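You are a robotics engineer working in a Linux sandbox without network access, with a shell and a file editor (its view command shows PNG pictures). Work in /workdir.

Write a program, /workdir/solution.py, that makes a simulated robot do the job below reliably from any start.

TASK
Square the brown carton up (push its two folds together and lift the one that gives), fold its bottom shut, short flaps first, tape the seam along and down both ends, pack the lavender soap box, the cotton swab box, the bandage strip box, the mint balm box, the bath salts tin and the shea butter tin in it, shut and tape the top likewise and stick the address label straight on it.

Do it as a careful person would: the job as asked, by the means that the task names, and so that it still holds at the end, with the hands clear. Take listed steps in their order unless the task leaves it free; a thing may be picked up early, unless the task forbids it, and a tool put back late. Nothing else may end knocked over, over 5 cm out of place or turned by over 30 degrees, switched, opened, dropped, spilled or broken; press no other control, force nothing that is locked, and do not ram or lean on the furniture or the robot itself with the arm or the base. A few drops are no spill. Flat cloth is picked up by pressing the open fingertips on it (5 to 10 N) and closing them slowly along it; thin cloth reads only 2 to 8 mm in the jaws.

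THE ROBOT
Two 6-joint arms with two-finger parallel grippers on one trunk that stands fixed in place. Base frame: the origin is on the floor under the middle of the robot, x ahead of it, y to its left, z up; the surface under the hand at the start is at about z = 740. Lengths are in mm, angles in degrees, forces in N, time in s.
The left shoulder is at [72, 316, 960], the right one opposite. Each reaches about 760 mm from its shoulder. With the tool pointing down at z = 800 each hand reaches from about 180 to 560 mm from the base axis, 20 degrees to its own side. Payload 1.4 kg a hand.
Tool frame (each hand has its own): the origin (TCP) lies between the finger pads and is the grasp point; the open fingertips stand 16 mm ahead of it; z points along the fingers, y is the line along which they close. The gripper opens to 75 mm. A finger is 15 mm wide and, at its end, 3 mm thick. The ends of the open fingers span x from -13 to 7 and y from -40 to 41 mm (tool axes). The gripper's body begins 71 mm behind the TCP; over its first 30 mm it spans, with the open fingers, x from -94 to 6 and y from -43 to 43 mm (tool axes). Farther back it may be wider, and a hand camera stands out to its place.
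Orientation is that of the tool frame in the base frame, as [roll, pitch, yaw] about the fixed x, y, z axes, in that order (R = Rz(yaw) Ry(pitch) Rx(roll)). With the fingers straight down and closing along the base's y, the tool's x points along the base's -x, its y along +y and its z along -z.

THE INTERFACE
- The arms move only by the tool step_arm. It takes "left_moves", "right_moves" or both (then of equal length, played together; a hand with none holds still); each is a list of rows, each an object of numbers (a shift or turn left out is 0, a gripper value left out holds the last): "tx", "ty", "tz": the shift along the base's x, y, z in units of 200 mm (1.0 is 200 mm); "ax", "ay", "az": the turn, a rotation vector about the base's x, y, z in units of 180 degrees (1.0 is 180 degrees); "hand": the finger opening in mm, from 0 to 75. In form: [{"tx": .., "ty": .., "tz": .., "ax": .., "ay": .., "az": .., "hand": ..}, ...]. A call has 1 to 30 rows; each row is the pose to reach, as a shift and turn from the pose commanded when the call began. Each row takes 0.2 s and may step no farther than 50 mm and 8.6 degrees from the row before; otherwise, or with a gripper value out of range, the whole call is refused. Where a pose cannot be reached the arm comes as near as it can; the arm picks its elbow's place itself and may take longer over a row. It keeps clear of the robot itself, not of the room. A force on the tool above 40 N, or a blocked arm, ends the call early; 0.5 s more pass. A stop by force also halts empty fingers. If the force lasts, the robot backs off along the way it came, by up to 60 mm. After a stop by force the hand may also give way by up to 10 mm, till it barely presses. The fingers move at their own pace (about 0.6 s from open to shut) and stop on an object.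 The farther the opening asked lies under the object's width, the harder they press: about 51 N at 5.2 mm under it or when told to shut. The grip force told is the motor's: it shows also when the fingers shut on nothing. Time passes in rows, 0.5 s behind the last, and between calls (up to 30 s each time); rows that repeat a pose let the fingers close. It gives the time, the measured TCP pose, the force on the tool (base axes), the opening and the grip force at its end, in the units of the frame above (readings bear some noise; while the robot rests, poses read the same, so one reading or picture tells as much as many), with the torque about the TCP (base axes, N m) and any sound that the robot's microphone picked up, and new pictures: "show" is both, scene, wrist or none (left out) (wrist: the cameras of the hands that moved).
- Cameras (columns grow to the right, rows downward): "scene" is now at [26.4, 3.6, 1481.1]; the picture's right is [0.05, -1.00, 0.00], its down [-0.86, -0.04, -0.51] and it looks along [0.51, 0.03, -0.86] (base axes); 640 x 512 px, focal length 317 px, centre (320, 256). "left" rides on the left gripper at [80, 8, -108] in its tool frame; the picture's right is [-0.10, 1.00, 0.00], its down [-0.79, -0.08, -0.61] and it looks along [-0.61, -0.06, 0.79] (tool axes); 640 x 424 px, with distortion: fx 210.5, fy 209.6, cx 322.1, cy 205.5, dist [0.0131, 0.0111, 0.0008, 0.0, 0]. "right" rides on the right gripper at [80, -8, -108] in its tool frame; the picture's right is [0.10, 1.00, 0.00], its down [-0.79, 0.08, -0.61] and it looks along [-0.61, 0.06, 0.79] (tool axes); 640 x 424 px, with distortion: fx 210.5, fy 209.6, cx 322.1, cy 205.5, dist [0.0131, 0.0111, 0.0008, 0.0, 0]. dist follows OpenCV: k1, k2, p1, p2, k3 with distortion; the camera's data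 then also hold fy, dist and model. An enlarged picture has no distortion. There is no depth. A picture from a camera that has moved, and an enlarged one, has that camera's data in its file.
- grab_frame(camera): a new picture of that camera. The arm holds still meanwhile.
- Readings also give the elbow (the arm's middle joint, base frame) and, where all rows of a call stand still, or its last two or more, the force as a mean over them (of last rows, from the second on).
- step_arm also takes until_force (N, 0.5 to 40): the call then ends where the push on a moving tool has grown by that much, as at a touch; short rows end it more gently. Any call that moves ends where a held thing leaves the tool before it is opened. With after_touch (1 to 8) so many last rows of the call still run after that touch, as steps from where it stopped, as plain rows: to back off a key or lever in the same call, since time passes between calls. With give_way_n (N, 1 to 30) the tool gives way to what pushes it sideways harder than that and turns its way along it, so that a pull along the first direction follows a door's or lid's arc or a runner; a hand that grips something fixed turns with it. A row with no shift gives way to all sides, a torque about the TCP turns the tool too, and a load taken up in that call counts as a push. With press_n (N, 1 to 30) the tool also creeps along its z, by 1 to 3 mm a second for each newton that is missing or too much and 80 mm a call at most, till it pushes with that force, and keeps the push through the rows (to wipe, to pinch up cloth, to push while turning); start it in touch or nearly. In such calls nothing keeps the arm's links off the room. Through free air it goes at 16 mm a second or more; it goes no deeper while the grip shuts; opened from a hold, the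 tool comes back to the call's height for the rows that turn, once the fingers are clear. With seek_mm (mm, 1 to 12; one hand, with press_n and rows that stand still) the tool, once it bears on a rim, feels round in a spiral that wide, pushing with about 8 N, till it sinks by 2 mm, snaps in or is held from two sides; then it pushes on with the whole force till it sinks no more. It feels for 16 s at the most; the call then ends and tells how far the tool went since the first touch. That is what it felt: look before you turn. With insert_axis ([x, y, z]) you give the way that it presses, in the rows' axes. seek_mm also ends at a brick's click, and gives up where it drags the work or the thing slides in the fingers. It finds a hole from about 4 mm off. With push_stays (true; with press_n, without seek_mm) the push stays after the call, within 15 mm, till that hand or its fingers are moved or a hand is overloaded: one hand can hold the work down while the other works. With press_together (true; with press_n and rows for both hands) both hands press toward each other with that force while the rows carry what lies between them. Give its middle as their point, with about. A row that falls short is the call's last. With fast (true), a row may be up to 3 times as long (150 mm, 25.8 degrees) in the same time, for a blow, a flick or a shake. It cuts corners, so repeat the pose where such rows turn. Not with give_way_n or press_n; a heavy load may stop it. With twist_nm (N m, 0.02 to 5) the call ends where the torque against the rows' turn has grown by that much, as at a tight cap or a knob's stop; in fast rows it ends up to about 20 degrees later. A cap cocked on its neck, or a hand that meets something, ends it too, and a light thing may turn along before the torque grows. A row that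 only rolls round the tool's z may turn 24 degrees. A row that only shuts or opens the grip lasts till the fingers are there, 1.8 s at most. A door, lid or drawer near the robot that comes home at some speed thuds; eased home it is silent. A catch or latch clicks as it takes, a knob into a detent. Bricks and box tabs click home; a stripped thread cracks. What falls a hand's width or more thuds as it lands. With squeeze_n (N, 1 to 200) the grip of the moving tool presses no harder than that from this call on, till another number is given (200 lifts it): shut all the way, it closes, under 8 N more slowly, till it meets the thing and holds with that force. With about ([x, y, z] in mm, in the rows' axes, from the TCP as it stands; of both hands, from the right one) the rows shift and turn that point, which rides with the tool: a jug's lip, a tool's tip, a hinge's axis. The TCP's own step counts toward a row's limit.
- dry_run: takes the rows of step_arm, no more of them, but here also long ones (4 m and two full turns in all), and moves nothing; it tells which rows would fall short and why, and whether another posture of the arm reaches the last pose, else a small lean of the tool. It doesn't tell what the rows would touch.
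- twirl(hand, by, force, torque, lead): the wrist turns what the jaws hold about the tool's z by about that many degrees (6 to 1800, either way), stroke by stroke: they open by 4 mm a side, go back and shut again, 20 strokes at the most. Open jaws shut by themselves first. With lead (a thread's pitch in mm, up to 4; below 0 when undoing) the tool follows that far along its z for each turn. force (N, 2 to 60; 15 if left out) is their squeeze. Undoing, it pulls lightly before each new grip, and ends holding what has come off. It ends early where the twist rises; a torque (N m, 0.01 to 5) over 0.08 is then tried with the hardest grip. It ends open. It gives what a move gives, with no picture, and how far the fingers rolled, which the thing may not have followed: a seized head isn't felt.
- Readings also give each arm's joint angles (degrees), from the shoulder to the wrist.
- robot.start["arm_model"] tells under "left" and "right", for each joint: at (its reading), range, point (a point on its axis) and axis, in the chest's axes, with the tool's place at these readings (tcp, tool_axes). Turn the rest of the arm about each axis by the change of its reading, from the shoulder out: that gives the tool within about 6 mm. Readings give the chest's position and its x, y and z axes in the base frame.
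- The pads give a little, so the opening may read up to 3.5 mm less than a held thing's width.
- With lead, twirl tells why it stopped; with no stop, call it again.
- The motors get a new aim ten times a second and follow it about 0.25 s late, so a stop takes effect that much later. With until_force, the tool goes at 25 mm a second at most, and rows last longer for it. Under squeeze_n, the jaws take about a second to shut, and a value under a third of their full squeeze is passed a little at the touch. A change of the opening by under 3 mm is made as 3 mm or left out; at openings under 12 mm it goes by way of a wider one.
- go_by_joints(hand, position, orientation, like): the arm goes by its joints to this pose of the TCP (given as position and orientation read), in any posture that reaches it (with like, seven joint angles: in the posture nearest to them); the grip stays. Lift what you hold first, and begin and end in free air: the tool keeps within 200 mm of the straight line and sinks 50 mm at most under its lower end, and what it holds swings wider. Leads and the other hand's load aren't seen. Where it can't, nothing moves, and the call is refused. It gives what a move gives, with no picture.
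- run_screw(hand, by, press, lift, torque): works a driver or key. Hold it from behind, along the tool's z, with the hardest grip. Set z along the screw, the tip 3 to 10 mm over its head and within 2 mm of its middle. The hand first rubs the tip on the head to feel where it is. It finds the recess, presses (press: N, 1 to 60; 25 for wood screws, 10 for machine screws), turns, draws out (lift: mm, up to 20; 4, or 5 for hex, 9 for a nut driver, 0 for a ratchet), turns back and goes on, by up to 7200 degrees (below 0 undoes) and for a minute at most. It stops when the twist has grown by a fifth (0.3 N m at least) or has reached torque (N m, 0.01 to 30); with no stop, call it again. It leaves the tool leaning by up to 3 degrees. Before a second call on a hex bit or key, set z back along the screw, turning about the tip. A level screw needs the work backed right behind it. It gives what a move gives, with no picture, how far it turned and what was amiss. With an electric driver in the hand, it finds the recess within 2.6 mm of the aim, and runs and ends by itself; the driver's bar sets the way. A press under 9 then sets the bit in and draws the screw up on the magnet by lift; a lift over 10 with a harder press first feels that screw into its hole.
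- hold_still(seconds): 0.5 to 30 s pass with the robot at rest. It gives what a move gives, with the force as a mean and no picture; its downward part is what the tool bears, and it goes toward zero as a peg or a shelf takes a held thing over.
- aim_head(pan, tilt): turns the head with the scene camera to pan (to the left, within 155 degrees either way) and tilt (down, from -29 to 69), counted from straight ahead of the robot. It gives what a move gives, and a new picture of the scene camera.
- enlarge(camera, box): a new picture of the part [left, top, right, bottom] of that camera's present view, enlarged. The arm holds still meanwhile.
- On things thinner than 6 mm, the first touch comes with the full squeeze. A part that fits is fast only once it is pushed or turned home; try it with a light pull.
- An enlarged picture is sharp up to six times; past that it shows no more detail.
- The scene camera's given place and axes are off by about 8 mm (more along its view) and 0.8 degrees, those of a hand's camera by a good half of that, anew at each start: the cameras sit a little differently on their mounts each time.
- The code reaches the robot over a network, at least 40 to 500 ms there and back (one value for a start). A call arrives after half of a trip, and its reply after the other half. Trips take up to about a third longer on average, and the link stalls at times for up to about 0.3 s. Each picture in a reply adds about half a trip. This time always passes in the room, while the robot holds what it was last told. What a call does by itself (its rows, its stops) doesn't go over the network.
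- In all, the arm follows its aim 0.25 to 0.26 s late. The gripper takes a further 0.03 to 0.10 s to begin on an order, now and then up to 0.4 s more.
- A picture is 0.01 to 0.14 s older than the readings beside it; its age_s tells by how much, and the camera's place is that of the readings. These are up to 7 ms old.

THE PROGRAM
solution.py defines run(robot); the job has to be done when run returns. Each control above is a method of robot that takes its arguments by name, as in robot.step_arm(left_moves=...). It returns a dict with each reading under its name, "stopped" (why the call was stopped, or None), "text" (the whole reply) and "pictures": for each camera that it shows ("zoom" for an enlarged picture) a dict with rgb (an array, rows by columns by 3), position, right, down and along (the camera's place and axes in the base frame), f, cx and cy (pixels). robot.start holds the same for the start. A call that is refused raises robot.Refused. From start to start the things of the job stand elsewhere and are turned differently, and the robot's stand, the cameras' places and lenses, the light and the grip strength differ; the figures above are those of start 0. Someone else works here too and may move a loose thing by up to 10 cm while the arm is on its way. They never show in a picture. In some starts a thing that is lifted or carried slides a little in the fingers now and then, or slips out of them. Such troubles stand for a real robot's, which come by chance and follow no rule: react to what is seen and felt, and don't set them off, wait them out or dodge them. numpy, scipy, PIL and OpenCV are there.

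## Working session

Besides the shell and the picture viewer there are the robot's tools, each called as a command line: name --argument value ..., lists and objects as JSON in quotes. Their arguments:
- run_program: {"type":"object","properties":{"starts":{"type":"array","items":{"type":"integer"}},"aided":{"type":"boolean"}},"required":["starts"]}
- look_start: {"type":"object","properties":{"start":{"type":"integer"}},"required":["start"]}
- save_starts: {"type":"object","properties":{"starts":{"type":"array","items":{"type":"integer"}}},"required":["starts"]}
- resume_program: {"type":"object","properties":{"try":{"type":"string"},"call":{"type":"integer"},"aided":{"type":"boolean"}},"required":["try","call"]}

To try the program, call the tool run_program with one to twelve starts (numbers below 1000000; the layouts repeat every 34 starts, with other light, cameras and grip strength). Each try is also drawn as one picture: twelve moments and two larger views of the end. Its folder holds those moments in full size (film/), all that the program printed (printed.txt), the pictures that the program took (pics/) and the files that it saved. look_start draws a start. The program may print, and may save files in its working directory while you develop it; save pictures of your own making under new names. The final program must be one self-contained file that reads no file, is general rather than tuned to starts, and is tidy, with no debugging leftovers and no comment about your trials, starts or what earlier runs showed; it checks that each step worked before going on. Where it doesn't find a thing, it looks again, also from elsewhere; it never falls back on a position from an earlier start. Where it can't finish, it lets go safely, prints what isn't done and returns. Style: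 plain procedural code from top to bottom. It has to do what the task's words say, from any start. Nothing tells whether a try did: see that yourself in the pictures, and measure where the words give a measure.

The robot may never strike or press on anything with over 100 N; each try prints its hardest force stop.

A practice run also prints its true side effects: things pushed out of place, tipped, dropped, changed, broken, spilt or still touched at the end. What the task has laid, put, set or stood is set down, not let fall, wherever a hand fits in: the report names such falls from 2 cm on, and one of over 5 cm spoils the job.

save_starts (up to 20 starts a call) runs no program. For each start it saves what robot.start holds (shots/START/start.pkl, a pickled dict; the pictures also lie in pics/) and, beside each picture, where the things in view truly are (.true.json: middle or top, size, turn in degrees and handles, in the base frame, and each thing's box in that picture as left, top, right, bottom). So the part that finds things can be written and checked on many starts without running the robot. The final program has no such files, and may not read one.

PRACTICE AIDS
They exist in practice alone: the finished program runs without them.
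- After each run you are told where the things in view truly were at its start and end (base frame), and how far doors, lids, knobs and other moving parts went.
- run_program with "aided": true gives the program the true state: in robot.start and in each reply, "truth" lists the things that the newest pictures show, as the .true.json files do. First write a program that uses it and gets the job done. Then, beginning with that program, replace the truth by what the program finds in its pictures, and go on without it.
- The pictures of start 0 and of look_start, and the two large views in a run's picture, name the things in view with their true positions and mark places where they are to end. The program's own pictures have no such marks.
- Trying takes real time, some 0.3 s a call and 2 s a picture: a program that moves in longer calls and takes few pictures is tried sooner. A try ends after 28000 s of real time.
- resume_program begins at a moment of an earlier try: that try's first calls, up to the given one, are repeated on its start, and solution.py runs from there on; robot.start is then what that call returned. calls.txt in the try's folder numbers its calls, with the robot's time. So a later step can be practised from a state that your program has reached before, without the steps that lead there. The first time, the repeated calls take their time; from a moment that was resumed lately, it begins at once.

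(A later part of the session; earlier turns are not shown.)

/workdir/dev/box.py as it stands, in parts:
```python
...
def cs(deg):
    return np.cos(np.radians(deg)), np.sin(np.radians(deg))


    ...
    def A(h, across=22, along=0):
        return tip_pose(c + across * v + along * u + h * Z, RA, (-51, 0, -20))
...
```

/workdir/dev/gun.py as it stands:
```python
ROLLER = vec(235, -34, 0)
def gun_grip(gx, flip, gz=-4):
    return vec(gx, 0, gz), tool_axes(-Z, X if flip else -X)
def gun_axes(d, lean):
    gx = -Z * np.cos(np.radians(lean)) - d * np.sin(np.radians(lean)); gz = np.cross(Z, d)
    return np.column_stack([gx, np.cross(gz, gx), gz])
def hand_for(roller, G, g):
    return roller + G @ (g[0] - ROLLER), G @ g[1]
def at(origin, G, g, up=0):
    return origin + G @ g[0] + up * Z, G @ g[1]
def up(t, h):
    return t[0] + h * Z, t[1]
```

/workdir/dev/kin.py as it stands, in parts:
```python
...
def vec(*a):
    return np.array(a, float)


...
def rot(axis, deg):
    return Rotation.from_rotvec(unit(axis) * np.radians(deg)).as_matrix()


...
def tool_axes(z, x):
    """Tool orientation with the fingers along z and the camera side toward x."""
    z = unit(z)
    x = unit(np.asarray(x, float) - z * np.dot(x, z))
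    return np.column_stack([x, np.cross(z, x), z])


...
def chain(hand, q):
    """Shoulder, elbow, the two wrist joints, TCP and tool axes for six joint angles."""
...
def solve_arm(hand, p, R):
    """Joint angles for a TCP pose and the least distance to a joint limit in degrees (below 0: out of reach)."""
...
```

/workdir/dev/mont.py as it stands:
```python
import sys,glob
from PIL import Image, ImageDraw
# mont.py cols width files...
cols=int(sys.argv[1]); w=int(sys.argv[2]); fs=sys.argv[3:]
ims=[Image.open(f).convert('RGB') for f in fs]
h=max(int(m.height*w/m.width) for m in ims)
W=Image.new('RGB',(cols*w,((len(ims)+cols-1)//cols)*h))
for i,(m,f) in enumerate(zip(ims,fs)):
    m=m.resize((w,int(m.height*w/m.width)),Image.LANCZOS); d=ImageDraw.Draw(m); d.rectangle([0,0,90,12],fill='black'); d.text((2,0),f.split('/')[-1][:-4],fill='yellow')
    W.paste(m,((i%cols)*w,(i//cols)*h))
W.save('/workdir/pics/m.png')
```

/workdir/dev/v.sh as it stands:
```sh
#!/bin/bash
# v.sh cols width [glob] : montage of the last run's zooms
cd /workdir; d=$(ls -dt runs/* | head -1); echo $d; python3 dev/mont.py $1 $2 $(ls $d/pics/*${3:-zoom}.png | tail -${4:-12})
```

resume_program --try "038_start0" --call 184 --aided true

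```text
start 0: the program ran to its end; ended at 360 s after 24 calls; force stops 0; side effects: cp gun is still touched; care carton front bottom is still touched; picture: runs/040_start0/film.png
truly, at the start (base frame, mm): brown carton middle [428.0, 104.0, 742.0], turned -101.0 degrees; lavender soap box middle [505.0, 297.0, 763.0], turned 178.0 degrees; brown carton inside top [387.0, 111.0, 818.0], turned -101.0 degrees; cotton swab box middle [395.0, 300.0, 764.0], turned 178.0 degrees; bandage strip box middle [507.0, 382.0, 762.0], turned 178.0 degrees; mint balm box middle [397.0, 385.0, 766.0], turned 178.0 degrees; bath salts tin middle [510.0, 462.0, 773.0], turned 178.0 degrees; shea butter tin middle [400.0, 465.0, 766.0], turned 178.0 degrees; address label middle [480.0, -398.0, 824.0], turned -90.0 degrees; brown carton back bottom flap middle [316.0, -28.0, 751.0], turned to 0.0 degrees (shut 90.0, open 0.0); brown carton right bottom flap middle [313.0, -63.0, 744.0], turned to -0.0 degrees (shut 90.0, open 0.0); brown carton front bottom flap middle [343.0, 120.0, 742.0], turned to 0.0 degrees (shut 90.0, open 0.0); brown carton back wall middle [401.0, -44.0, 751.0], turned to 178.0 degrees (shut 90.0, open 0.0); brown carton left bottom flap middle [354.0, 153.0, 748.0], turned to 0.0 degrees (shut 90.0, open 0.0); brown carton left wall middle [435.0, 138.0, 748.0], turned to 2.0 degrees (shut 90.0, open 0.0); brown carton back top flap middle [485.0, -60.0, 751.0], turned to 0.0 degrees (shut 90.0, open 0.0)
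truly, at the end (base frame, mm): brown carton middle [367.0, -29.0, 864.0], turned -64.0 degrees; lavender soap box middle [505.0, 297.0, 763.0], turned 178.0 degrees; brown carton inside top [436.0, 5.0, 906.0], turned -64.0 degrees; cotton swab box middle [395.0, 300.0, 764.0], turned 178.0 degrees; bandage strip box middle [507.0, 382.0, 762.0], turned 178.0 degrees; mint balm box middle [397.0, 385.0, 766.0], turned 178.0 degrees; bath salts tin middle [510.0, 462.0, 773.0], turned 178.0 degrees; shea butter tin middle [400.0, 465.0, 766.0], turned 178.0 degrees; address label middle [480.0, -398.0, 824.0], turned -90.0 degrees; brown carton left bottom flap middle [403.0, 70.0, 908.0], turned to 90.0 degrees (shut 90.0, open 0.0); red tape gun middle [529.0, -190.0, 1121.0], turned 30.0 degrees; brown carton left wall middle [387.0, 105.0, 864.0], turned to 89.5 degrees (shut 90.0, open 0.0); brown carton back bottom flap middle [471.0, 21.0, 912.0], turned to 90.3 degrees (shut 90.0, open 0.0); brown carton front bottom flap middle [401.0, -12.0, 912.0], turned to 90.3 degrees (shut 90.0, open 0.0); brown carton back wall middle [505.0, 38.0, 864.0], turned to 90.5 degrees (shut 90.0, open 0.0); brown carton left top flap middle [387.0, 104.0, 782.0], turned to 1.0 degrees (shut 90.0, open 0.0)
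truly, parts that move: brown carton back bottom flap turns from 90 (shut) to 0 (open) degrees: 0 at the start, 0 to 90.3 on the way, 90.3 at the end; brown carton right bottom flap turns from 90 (shut) to 0 (open) degrees: -0 at the start, -0 to -0 on the way, -0 at the end; brown carton front bottom flap turns from 90 (shut) to 0 (open) degrees: 0 at the start, 0 to 90.4 on the way, 90.3 at the end; brown carton back wall turns from 90 (shut) to 0 (open) degrees: 178 at the start, 90.5 to 178 on the way, 90.5 at the end; brown carton left bottom flap turns from 90 (shut) to 0 (open) degrees: 0 at the start, 0 to 90.1 on the way, 90 at the end; brown carton left wall turns from 90 (shut) to 0 (open) degrees: 2 at the start, 2 to 89.5 on the way, 89.5 at the end; brown carton back top flap turns from 90 (shut) to 0 (open) degrees: 0 at the start, 0 to 0 on the way, 0 at the end; brown carton left top flap turns from 90 (shut) to 0 (open) degrees: 1 at the start, 1 to 1 on the way, 1 at the end
 F[ 1.  0. -3.] g22
   roller [94.  2.  8.]
   J right [[-0.23, 0.3, 0.14, 0.15, -0.68, 0.65], [-0.03, 1.3, 1.19, 0.53, -0.02, 0.15]]
[334.9] press 0 | r p[ 477.  -67. 1099.] e[ 0.  0. -5.] a[0. 1. 0.] F[ 1.  1. -2.] g22
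   roller [96. -0.  7.]
   J right [[-0.21, 0.28, 0.23, 0.08, -0.57, 0.54], [0.06, 0.89, 0.7, 0.34, -0.01, 0.14]]
[337.0] press -30 | r p[ 479.  -66. 1096.] e[ 2.  1. 23.] a[ 3. -4.  0.] F[-2.  0.  7.] g22
   roller [94. 19.  5.]
   J right [[-0.21, -0.27, -0.39, -4.15, -0.38, 0.29], [0.36, -2.92, -2.68, -1.3, -0.06, 0.01]]
[338.6] press -30 | r p[ 478.  -64. 1097.] e[ 4.  3. 23.] a[ 3. -5.  0.] F[-0.  0.  2.] g22
   roller [94.  4.  5.]
   J right [[-0.05, -0.12, 0.04, -5.46, -0.34, -0.02], [0.12, -1.16, -1.16, -0.7, -0.06, 0.04]]
[339.7] press -30 | r p[ 478.  -66. 1097.] e[ 5.  3. 23.] a[ 3. -5.  0.] F[1. 1. 2.] g22
   roller [96.  2.  5.]
   J right [[-0.17, 0.13, -0.07, -5.73, -0.58, -0.23], [0.08, -1.01, -1.28, -0.71, -0.04, -0.01]]
[341.8] press -60 | r p[ 479.  -66. 1093.] e[ 7.  3. 49.] a[ 5. -9.  0.] F[-2. -1. 12.] g22
   roller [96. 16.  1.]
   J right [[-0.32, -0.75, -0.84, -8.75, -0.77, -0.71], [0.05, -5.26, -4.69, -2.26, -0.01, -0.19]]
[343.4] press -60 | r p[ 481.  -63. 1094.] e[11.  7. 50.] a[  5. -10.   0.] F[ 2. -0.  7.] g22
   roller [94.  8.  2.]
   J right [[-0.14, -0.13, -1.02, -9.89, -0.51, -1.06], [-0.54, -3.29, -3.71, -1.92, 0.07, -0.29]]
[344.5] press -60 | r p[ 477.  -66. 1093.] e[12.  7. 49.] a[  5. -10.   1.] F[3. 1. 8.] g22
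   roller [95.  1.  1.]
   J right [[-0.2, -0.09, -1.03, -9.89, -0.76, -1.14], [-0.24, -3.4, -4.27, -2.11, 0.05, -0.2]]
[346.8] press -60 | r p[ 466.  -48. 1093.] e[12.  4. 49.] a[  4. -10.  -0.] F[ 0. -2. 10.] g22 heard=rip
   roller [75. -2.  2.]
   J right [[-0.32, -0.38, -1.01, -9.47, 0.15, -2.37], [-0.96, -4.55, -4.38, -2.12, 0.33, -0.52]]
[349.2] press -60 | r p[ 452.  -19. 1094.] e[12.  2. 50.] a[  4. -10.  -0.] F[-1. -3. 11.] g22 heard=rip
   roller [41. -1.  2.]
   J right [[-0.48, -0.81, -0.51, -9.96, -0.05, -3.55], [-0.88, -5.27, -4.68, -2.22, 0.32, -0.67]]
[354.6] up | r p[ 455.  -15. 1145.] e[ -1.   1. -21.] a[-2.  4.  0.] F[-1. -2. -3.] g22 heard=rip
   roller [42.  5. 53.]
   J right [[-0.01, 0.51, -0.05, 4.18, -0.25, 1.72], [-0.54, 1.2, 1.83, 0.89, 0.27, 0.17]]
[359.6] away | r p[ 532. -176. 1150.] e[ -1.  -1. -23.] a[-1.  5.  0.] F[-3.  0. -6.] g22 heard=snap
   roller [170.   3.  61.]
   J right [[-0.26, 0.42, 0.38, 3.98, -0.46, 0.3], [0.38, 2.0, 2.96, 1.45, -0.21, 0.13]]
```

```bash
cd /workdir; d=$(ls -dt runs/* | head -1); head -c 700 $d/printed.txt; dev/v.sh 3 520 zoom 6
```

```text
[329.8] start | r p[ 477.  -67. 1120.] e[ -3.  -2. -26.] a[-2.  5.  1.] F[-2. -1. -5.] g22
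   roller [98. -1. 28.]
   J right [[-0.36, 0.01, 0.78, 4.53, -0.82, 1.35], [0.11, 1.91, 2.73, 1.35, 0.01, 0.2]]
[332.4] press 0 | r p[ 481.  -65. 1099.] e[ 1. -0. -5.] a[0. 1. 0.] F[-1. -1.  2.] g22 heard=rip
   roller [95. 16.  7.]
   J right [[-0.41, 0.17, -0.24, 1.37, -0.7, 0.97], [-0.32, -0.67, -0.38, -0.13, 0.15, 0.01]]
[333.8] press 0 | r p[ 476.  -65. 1100.] e[ 0.  1. -4.] a[0. 1. 0.] F[ 1.  0. -3.] g22
   roller [94.  2.  8.]
   J right [[-0.23, 0.3, 0.14, 0.15, -0.68, 0.65], [-0.03, 1.3, 1.19, 0.53, -0.02, 0.15]]
[334.9] press 0 | r p[ 477.  -67. 1099.] e[ 0.  0. -5.] a[0. 1. 0.] F[ 1.  1. -2runs/040_start0
```

View /workdir/pics/m.png

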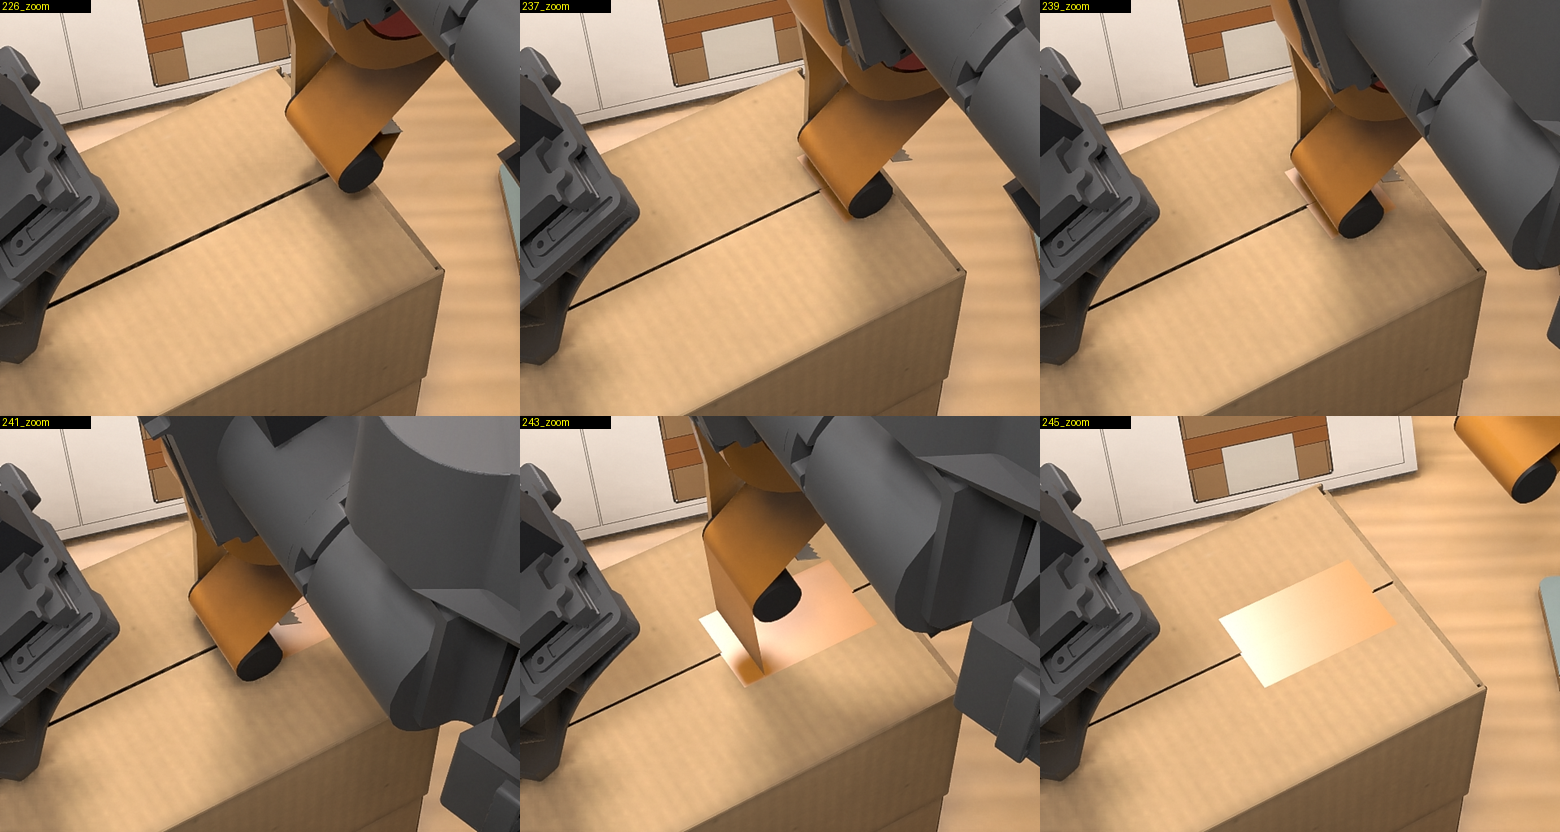

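```bash
cd /workdir
cat > dev/col.py <<'E'
exec(open('/workdir/dev/kin.py').read())
def tip_pose(tip, R, off=(0, 0, 16)):
    return tip - R @ vec(*off), R
exec(open('/workdir/dev/box.py').read())
exec(open('/workdir/dev/gun.py').read())
def seg(a,b,r,name,n=7):
    return [(a+(b-a)*t,r,name) for t in np.linspace(0,1,n)]
def arm(hand,target):
    q,m=solve_arm(hand,*target); sh,el,w1,w2,p,R=chain(hand,q)
    T=lambda *a: p+R@vec(*a)
    S=seg(sh,el,45,'upper')+seg(el,w1,44,'fore',8)+seg(w1,w2,38,'wrist',3)+seg(w2,T(-43,0,-100),32,'hand',3)
    S+=[(T(x,y,-82),24,'body') for x in (-75,-45,-15) for y in (-22,22)]+[(T(80,0,-108),17,'cam'),(T(35,0,-112),7,'cam'),(T(0,0,8),9,'tip'),(T(-12,0,-18),17,'finger'),(T(-25,0,-45),26,'finger')]
    return S,m
def gun(roller,G):
    T=lambda *a: roller+G@(vec(*a)-ROLLER)
    return [(T(129,27,z),54,'roll') for z in (0,)]+seg(T(-50,0,0),T(60,0,0),20,'handle',5)+[(T(235,-34,z),14,'roller') for z in (-15,15)]+[(T(195,0,0),30,'neck')]
def clear(A,B):
    a=np.array([s[0] for s in A]); b=np.array([s[0] for s in B])
    D=np.linalg.norm(a[:,None]-b[None],axis=2)-np.array([s[1] for s in A])[:,None]-np.array([s[1] for s in B])[None]
    i,j=np.unravel_index(D.argmin(),D.shape)
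    return D[i,j],A[i][2],B[j][2]
g=gun_grip(60,True)
def right(c,u,along,h,lean):
    G=gun_axes(-u,lean); r=c+along*u+h*Z
    S,m=arm('right',hand_for(r,G,g))
    return S+gun(r,G),m
E
cat > dev/t4.py <<'E'
exec(open('/workdir/dev/col.py').read())
for cx,cy,yw in ((437,0,-65),(437,-40,-65),(437,-40,-72),(480,-40,-65),(480,-80,-72),(437,-80,-78),(480,0,-55)):
  for top in (914,840):
    c=vec(cx,cy,top); u=rot(Z,yw)@X; v=np.cross(Z,u)
    best=[]
    for L in (65,80):
      Rs=[right(c,u,a,h,l) for a,h,l in ((-50,12,L),(-118,10,L),(-126,-50,L),(-140,-50,45))]
      for along in (0,30,60,90):
        for across in (-50,0):
          for lean in (0,15,30,45):
            for az in (-40,-10,-70):
              for roll in (0,-45,45):
                d=rot(Z,az)@X
                R=tool_axes(cs(lean)[1]*d-cs(lean)[0]*Z,-d)@rot(Z,roll)
                S,m=arm('left',tip_pose(c+along*u+across*v,R))
                if m<4: continue
                cl=min(clear(S,r[0]) for r in Rs)
                best.append((round(cl[0]),cl[1:],L,along,across,lean,az,roll,int(m),int(min(r[1] for r in Rs))))
    best.sort(reverse=True); print(cx,cy,yw,top,best[0])
E
time python3 dev/t4.py
```

```text
437 0 -65 914 (7, ('upper', 'wrist'), 65, 0, -50, 45, -10, 0, 59, 33)
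437 0 -65 840 (22, ('upper', 'wrist'), 80, 30, -50, 45, -10, 0, 59, 26)
437 -40 -65 914 (17, ('upper', 'wrist'), 65, 0, -50, 45, -10, 0, 57, 34)
437 -40 -65 840 (40, ('cam', 'cam'), 80, 60, -50, 45, -40, 0, 79, 19)
437 -40 -72 914 (22, ('upper', 'wrist'), 80, 30, -50, 45, -40, 0, 73, 28)
437 -40 -72 840 (41, ('fore', 'fore'), 80, 90, -50, 45, -40, -45, 66, 26)
480 -40 -65 914 (30, ('fore', 'fore'), 80, 0, -50, 45, -10, 0, 60, 33)
480 -40 -65 840 (52, ('upper', 'wrist'), 80, 90, -50, 45, -40, -45, 52, 22)
480 -80 -72 914 (24, ('fore', 'wrist'), 80, 60, -50, 45, -40, -45, 44, 33)
480 -80 -72 840 (39, ('upper', 'wrist'), 80, 90, 0, 45, -40, -45, 25, 21)
437 -80 -78 914 (26, ('cam', 'neck'), 80, 60, -50, 45, -70, 0, 50, 26)
437 -80 -78 840 (43, ('fore', 'fore'), 80, 90, -50, 45, -70, -45, 48, 24)
480 0 -55 914 (29, ('upper', 'wrist'), 80, 0, -50, 45, -10, 0, 62, 29)
480 0 -55 840 (48, ('upper', 'wrist'), 80, 90, -50, 45, -40, -45, 61, 19)
real	0m5.120s
user	0m4.603s
sys	0m0.289s
```

```bash
cd /workdir; ls; ls dev; cat dev/mk.sh
```

```text
__pycache__
dev
pics
runs
shots
solution.py
start0
box.py
col.py
dbg.py
e1.py
e10.py
e2.py
e3.py
e4.py
e5.py
e6.py
e7.py
e8.py
e9.py
gs.py
gun.py
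kin.py
lay.py
mk.sh
mont.py
motion.py
ortho.py
t1.py
t2.py
t3.py
t4.py
ts.py
v.sh
#!/bin/bash
cd /workdir/dev; cat kin.py motion.py dbg.py "$@" > ../solution.py; python3 -m py_compile ../solution.py
```

```bash
cd /workdir/dev; cat kin.py motion.py dbg.py
```

```text
import numpy as np
import cv2
from scipy.spatial.transform import Rotation
from scipy.optimize import least_squares

TABLE = 740.0
X, Y, Z = np.eye(3)
SIDE = {'left': 1.0, 'right': -1.0}


def vec(*a):
    return np.array(a, float)


def unit(v):
    v = np.asarray(v, float)
    return v / np.linalg.norm(v)


def rot(axis, deg):
    return Rotation.from_rotvec(unit(axis) * np.radians(deg)).as_matrix()


def rotvec(R):
    return np.degrees(Rotation.from_matrix(R).as_rotvec())


def from_rotvec(v):
    return Rotation.from_rotvec(np.radians(v)).as_matrix()


def from_rpy(a):
    return Rotation.from_euler('xyz', a, degrees=True).as_matrix()


def to_rpy(R):
    return Rotation.from_matrix(R).as_euler('xyz', degrees=True)


def tool_axes(z, x):
    """Tool orientation with the fingers along z and the camera side toward x."""
    z = unit(z)
    x = unit(np.asarray(x, float) - z * np.dot(x, z))
    return np.column_stack([x, np.cross(z, x), z])


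DOWN = tool_axes(-Z, -X)
LO = vec(-148, -88, 2, -88, 2, -118)
HI = vec(173, 118, 175, 88, 178, 118)
SHOULDER_OUT, UPPER, FORE, FORE_OFF, WRIST, HAND, TCP_OFF = 20.0, 264.0, 245.0, 60.0, 73.7, 166.5, 43.5


def chain(hand, q):
    """Shoulder, elbow, the two wrist joints, TCP and tool axes for six joint angles."""
    s = SIDE[hand]
    R = rot(Z, -s * q[0])
    sh = vec(60, 300 * s, 960) + R @ vec(SHOULDER_OUT, 0, 0)
    R = R @ rot(Y, q[1])
    el = sh + R @ vec(0, 0, UPPER)
    R = R @ rot(Y, q[2])
    w1 = el + R @ vec(-FORE_OFF, 0, FORE)
    R = R @ rot(Y, q[3])
    w2 = w1 + R @ vec(0, 0, WRIST)
    R = R @ rot(X, -s * (q[4] - 90)) @ rot(Z, -s * q[5])
    return sh, el, w1, w2, w2 + R @ vec(TCP_OFF, 0, HAND), R


def solve_arm(hand, p, R):
    """Joint angles for a TCP pose and the least distance to a joint limit in degrees (below 0: out of reach)."""
    s = SIDE[hand]
    w2 = p - R @ vec(TCP_OFF, 0, HAND) - vec(60, 300 * s, 960)
    az = np.degrees(np.arctan2(w2[1], w2[0]))
    A = rot(Z, -az) @ R
    side = -np.degrees(np.arcsin(np.clip(A[1, 2], -1, 1)))
    pitch = np.degrees(np.arctan2(A[0, 2], A[2, 2]))
    if pitch < -45:
        pitch += 360
    B = (rot(Y, pitch) @ rot(X, side)).T @ A
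    roll = np.degrees(np.arctan2(B[1, 0], B[0, 0]))
    r = np.hypot(w2[0], w2[1]) - SHOULDER_OUT - WRIST * np.sin(np.radians(pitch))
    h = w2[2] - WRIST * np.cos(np.radians(pitch))
    fore, d = np.hypot(FORE, FORE_OFF), np.hypot(r, h)
    c = (d * d - UPPER ** 2 - fore ** 2) / (2 * UPPER * fore)
    bend = np.arccos(np.clip(c, -1, 1))
    q2 = np.degrees(np.arctan2(r, h) - np.arctan2(fore * np.sin(bend), UPPER + fore * np.cos(bend)))
    q3 = np.degrees(bend + np.arctan2(FORE_OFF, FORE))
    q = vec(-s * az, q2, q3, pitch - q2 - q3, 90 - s * side, -s * roll)
    return q, min(np.min(q - LO), np.min(HI - q), (UPPER + fore - 6 - d) / 1.5)


def margin(hand, target):
    return solve_arm(hand, *target)[1]


def eased(hand, target, spare=1.5):
    """The pose with the least change of the tool's lean or roll that the arm can reach."""
    p, R = target
    if margin(hand, target) >= spare:
        return target
    q = solve_arm(hand, p, R)[0]
    R = R @ rot(Z, SIDE[hand] * (q[5] - np.clip(q[5], LO[5] + spare + 1, HI[5] - spare - 1)))
    axis = np.cross(unit((p - vec(60, 300 * SIDE[hand], 0)) * vec(1, 1, 0)), Z)
    for lean in np.arange(0, 70, 0.5):
        for sign in (1, -1):
            if margin(hand, (p, rot(axis, sign * lean) @ R)) >= spare:
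                return p, rot(axis, sign * lean) @ R
    return target


def jacobian(hand, q):
    """Shift (mm) and turn (degrees) of the tool for one degree of each joint."""
    p, R = chain(hand, q)[4:]
    moved = [chain(hand, q + 0.01 * e)[4:] for e in np.eye(6)]
    return np.column_stack([np.r_[a - p, rotvec(B @ R.T)] / 0.01 for a, B in moved])
state = {'cmd': {}, 'grip': {}, 'now': None}


def pose(hand):
    """The TCP pose as the motors read it."""
    now = state['now']
    return np.array(now[hand + '_position'], float), from_rpy(now[hand + '_orientation'])


def force(hand):
    return np.array(state['now'][hand + '_wrist_force'], float)


def gap(hand):
    return float(state['now'][hand + '_finger_gap'])


def begin(robot):
    state['now'] = robot.start
    for hand in SIDE:
        state['cmd'][hand] = pose(hand)
        state['grip'][hand] = gap(hand)


def between(a, b, t):
    return a[0] + (b[0] - a[0]) * t, from_rotvec(rotvec(b[1] @ a[1].T) * t) @ a[1]


def round_by_wrist(hand, a, b):
    """Poses from a to b. A wide turn goes the way that the wrist's joints allow."""
    qa, qb = solve_arm(hand, *a)[0], solve_arm(hand, *b)[0]
    if np.linalg.norm(rotvec(b[1] @ a[1].T)) < 50 and abs(qa[5] - qb[5]) < 90:
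        return [between(a, b, t) for t in np.arange(1, 9) / 8]
    return [(a[0] + (b[0] - a[0]) * t, chain(hand, qa + (qb - qa) * t)[5]) for t in np.arange(1, 8) / 8] + [b]


def steps(a, b, mm, deg):
    return max(np.linalg.norm(b[0] - a[0]) / mm, np.linalg.norm(rotvec(b[1] @ a[1].T)) / deg)


def play(robot, rows, grips=None, **options):
    """Sends absolute poses, a list for each hand, in calls of 30 rows at most."""
    n = len(next(iter(rows.values())))
    for hand, opening in (grips or {}).items():
        state['grip'][hand] = opening
    for first in range(0, n, 30):
        moves = {}
        for hand, poses in rows.items():
            p0, R0 = state['cmd'][hand]
            moves[hand + '_moves'] = []
            for p, R in poses[first:first + 30]:
                t, a = (p - p0) / 200, rotvec(R @ R0.T) / 180
                row = dict(zip(('tx', 'ty', 'tz', 'ax', 'ay', 'az'), map(float, (*t, *a))))
                if grips and hand in grips:
                    row['hand'] = float(grips[hand])
                moves[hand + '_moves'].append(row)
        now = state['now'] = robot.step_arm(**moves, **options)
        now['stopped'] = now['stopped'] or next((k + ': ' + str(now[k]) for k in now if 'out of reach' in k), None)
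        for hand, poses in rows.items():
            state['cmd'][hand] = pose(hand) if now['stopped'] else poses[first:first + 30][-1]
        if now['stopped']:
            break
    return now['stopped']


def move(robot, left=None, right=None, mm=35.0, deg=7.0, rest=0, grips=None, **options):
    """Moves one hand or both along lists of poses; the lists of two hands are played in step."""
    ways = {h: [state['cmd'][h]] + [eased(h, t) for t in (w if isinstance(w, list) else [w])]
            for h, w in (('left', left), ('right', right)) if w is not None}
    legs = max(len(w) for w in ways.values()) - 1
    ways = {h: w + w[-1:] * (legs + 1 - len(w)) for h, w in ways.items()}
    ways = {h: w[:1] + [t for a, b in zip(w, w[1:]) for t in round_by_wrist(h, a, b)] for h, w in ways.items()}
    legs *= 8
    length = np.cumsum([0] + [max(1e-3, *(steps(w[i], w[i + 1], mm, deg) for w in ways.values())) for i in range(legs)])
    n = int(np.ceil(length[-1]))
    rows = {h: [] for h in ways}
    for u in np.interp(np.arange(1, n + 1) / n * length[-1], length, np.arange(legs + 1)):
        i = min(int(u), legs - 1)
        for h, w in ways.items():
            rows[h].append(eased(h, between(w[i], w[i + 1], u - i), 1.0))
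    fine = {h: [] for h in ways}
    for i in range(n):
        legs = {h: (rows[h][i - 1] if i else state['cmd'][h], rows[h][i]) for h in ways}
        parts = max(1, int(np.ceil(max(steps(a, b, 48, 8.3) for a, b in legs.values()))))
        for h, (a, b) in legs.items():
            fine[h] += [between(a, b, (k + 1) / parts) for k in range(parts)]
    return play(robot, {h: r + r[-1:] * rest for h, r in fine.items()}, grips, **options)


def grip(robot, hand, opening, **options):
    return play(robot, {hand: [state['cmd'][hand]] * 2}, {hand: opening}, **options)


def shifted(target, bias):
    return target[0] + bias[0], from_rotvec(bias[1]) @ target[1]


def settle(robot, hand, target, rounds=2):
    """Brings the read pose onto the target in free air; gives the shift and turn by which the command leads it."""
    for _ in range(rounds):
        (p, R), (pc, Rc) = pose(hand), state['cmd'][hand]
        bias = pc - p, rotvec(Rc @ R.T)
        move(robot, **{hand: shifted(target, bias)}, mm=15, deg=4, rest=1)
    return bias
import json, pickle
from PIL import Image
np.set_printoptions(suppress=True)


def truth(o=None):
    o = o or max((state["now"], state.get("seen", state["now"])), key=lambda r: r.get("t", 1e9) if "truth" in r else -1)
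    t = o.get('truth', [])
    return {x['name'].replace('brown carton ', ''): x for x in (t['things'] if isinstance(t, dict) else t)}


def report(tag='', hands=('left', 'right')):
    n = state['now']
    s = f"[{n['t']:.1f}] {tag}"
    for h in hands:
        p, R = pose(h); c = state['cmd'][h]
        s += f" | {h[0]} p{p.round(0)} e{(p - c[0]).round(0)} a{rotvec(R @ c[1].T).round(0)} F{force(h).round(0)} g{gap(h):.0f}"
    if n['stopped']:
        s += ' STOP ' + str(n['stopped'])
    for k in n:
        if 'sound' in k or 'heard' in k: s += f' {k}={n[k]}'
    print(s)


def carton_truth(o=None):
    T = truth(o)
    c = T.get('brown carton')
    s = '' if c is None else f"c{c['centre']} y{c['yaw']} t{c['tilt']} sz{c['size']} "
    for k, v in T.items():
        if 'now' in v:
            s += ''.join(w[0] for w in k.split()) + f"={v['now']:.0f} "
    print('   T:', s)
    return T


def project(pic, P):
    d = np.atleast_2d(P) - pic['position']
    z = d @ pic['along']
    return np.column_stack([pic['cx'] + pic['f'] * (d @ pic['right']) / z, pic['cy'] + pic['f'] * (d @ pic['down']) / z])


def zoom(robot, P, half=150, camera='scene'):
    pic = state['scene']
    u, v = project(pic, P)[0]
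    w = half * pic['f'] / ((P - pic['position']) @ pic['along'])
    u = np.clip(u, w, 640 - w); v = np.clip(v, .8 * w, 512 - .8 * w)
    o = robot.enlarge(camera=camera, box=[int(u - w), int(v - .8 * w), int(u + w), int(v + .8 * w)])
    state["seen"] = o
    return o


def head(robot, pan, tilt):
    state['now'] = robot.aim_head(pan=pan, tilt=tilt)
    state['scene'] = state['now']['pictures']['scene']


def tip_pose(tip, R, off=(0, 0, 16)):
    return tip - R @ vec(*off), R


def joints_log(hand):
    n = state['now']
    q = solve_arm(hand, *pose(hand))[0]; qc = solve_arm(hand, *state['cmd'][hand])[0]
    J = jacobian(hand, q)
    tau = J[:3].T @ force(hand) * 0.0573 + J[3:].T @ vec(*n[hand + '_ft_torque'])
    print('   J', hand, json.dumps([(q - qc).round(2).tolist(), tau.round(2).tolist()]))
```

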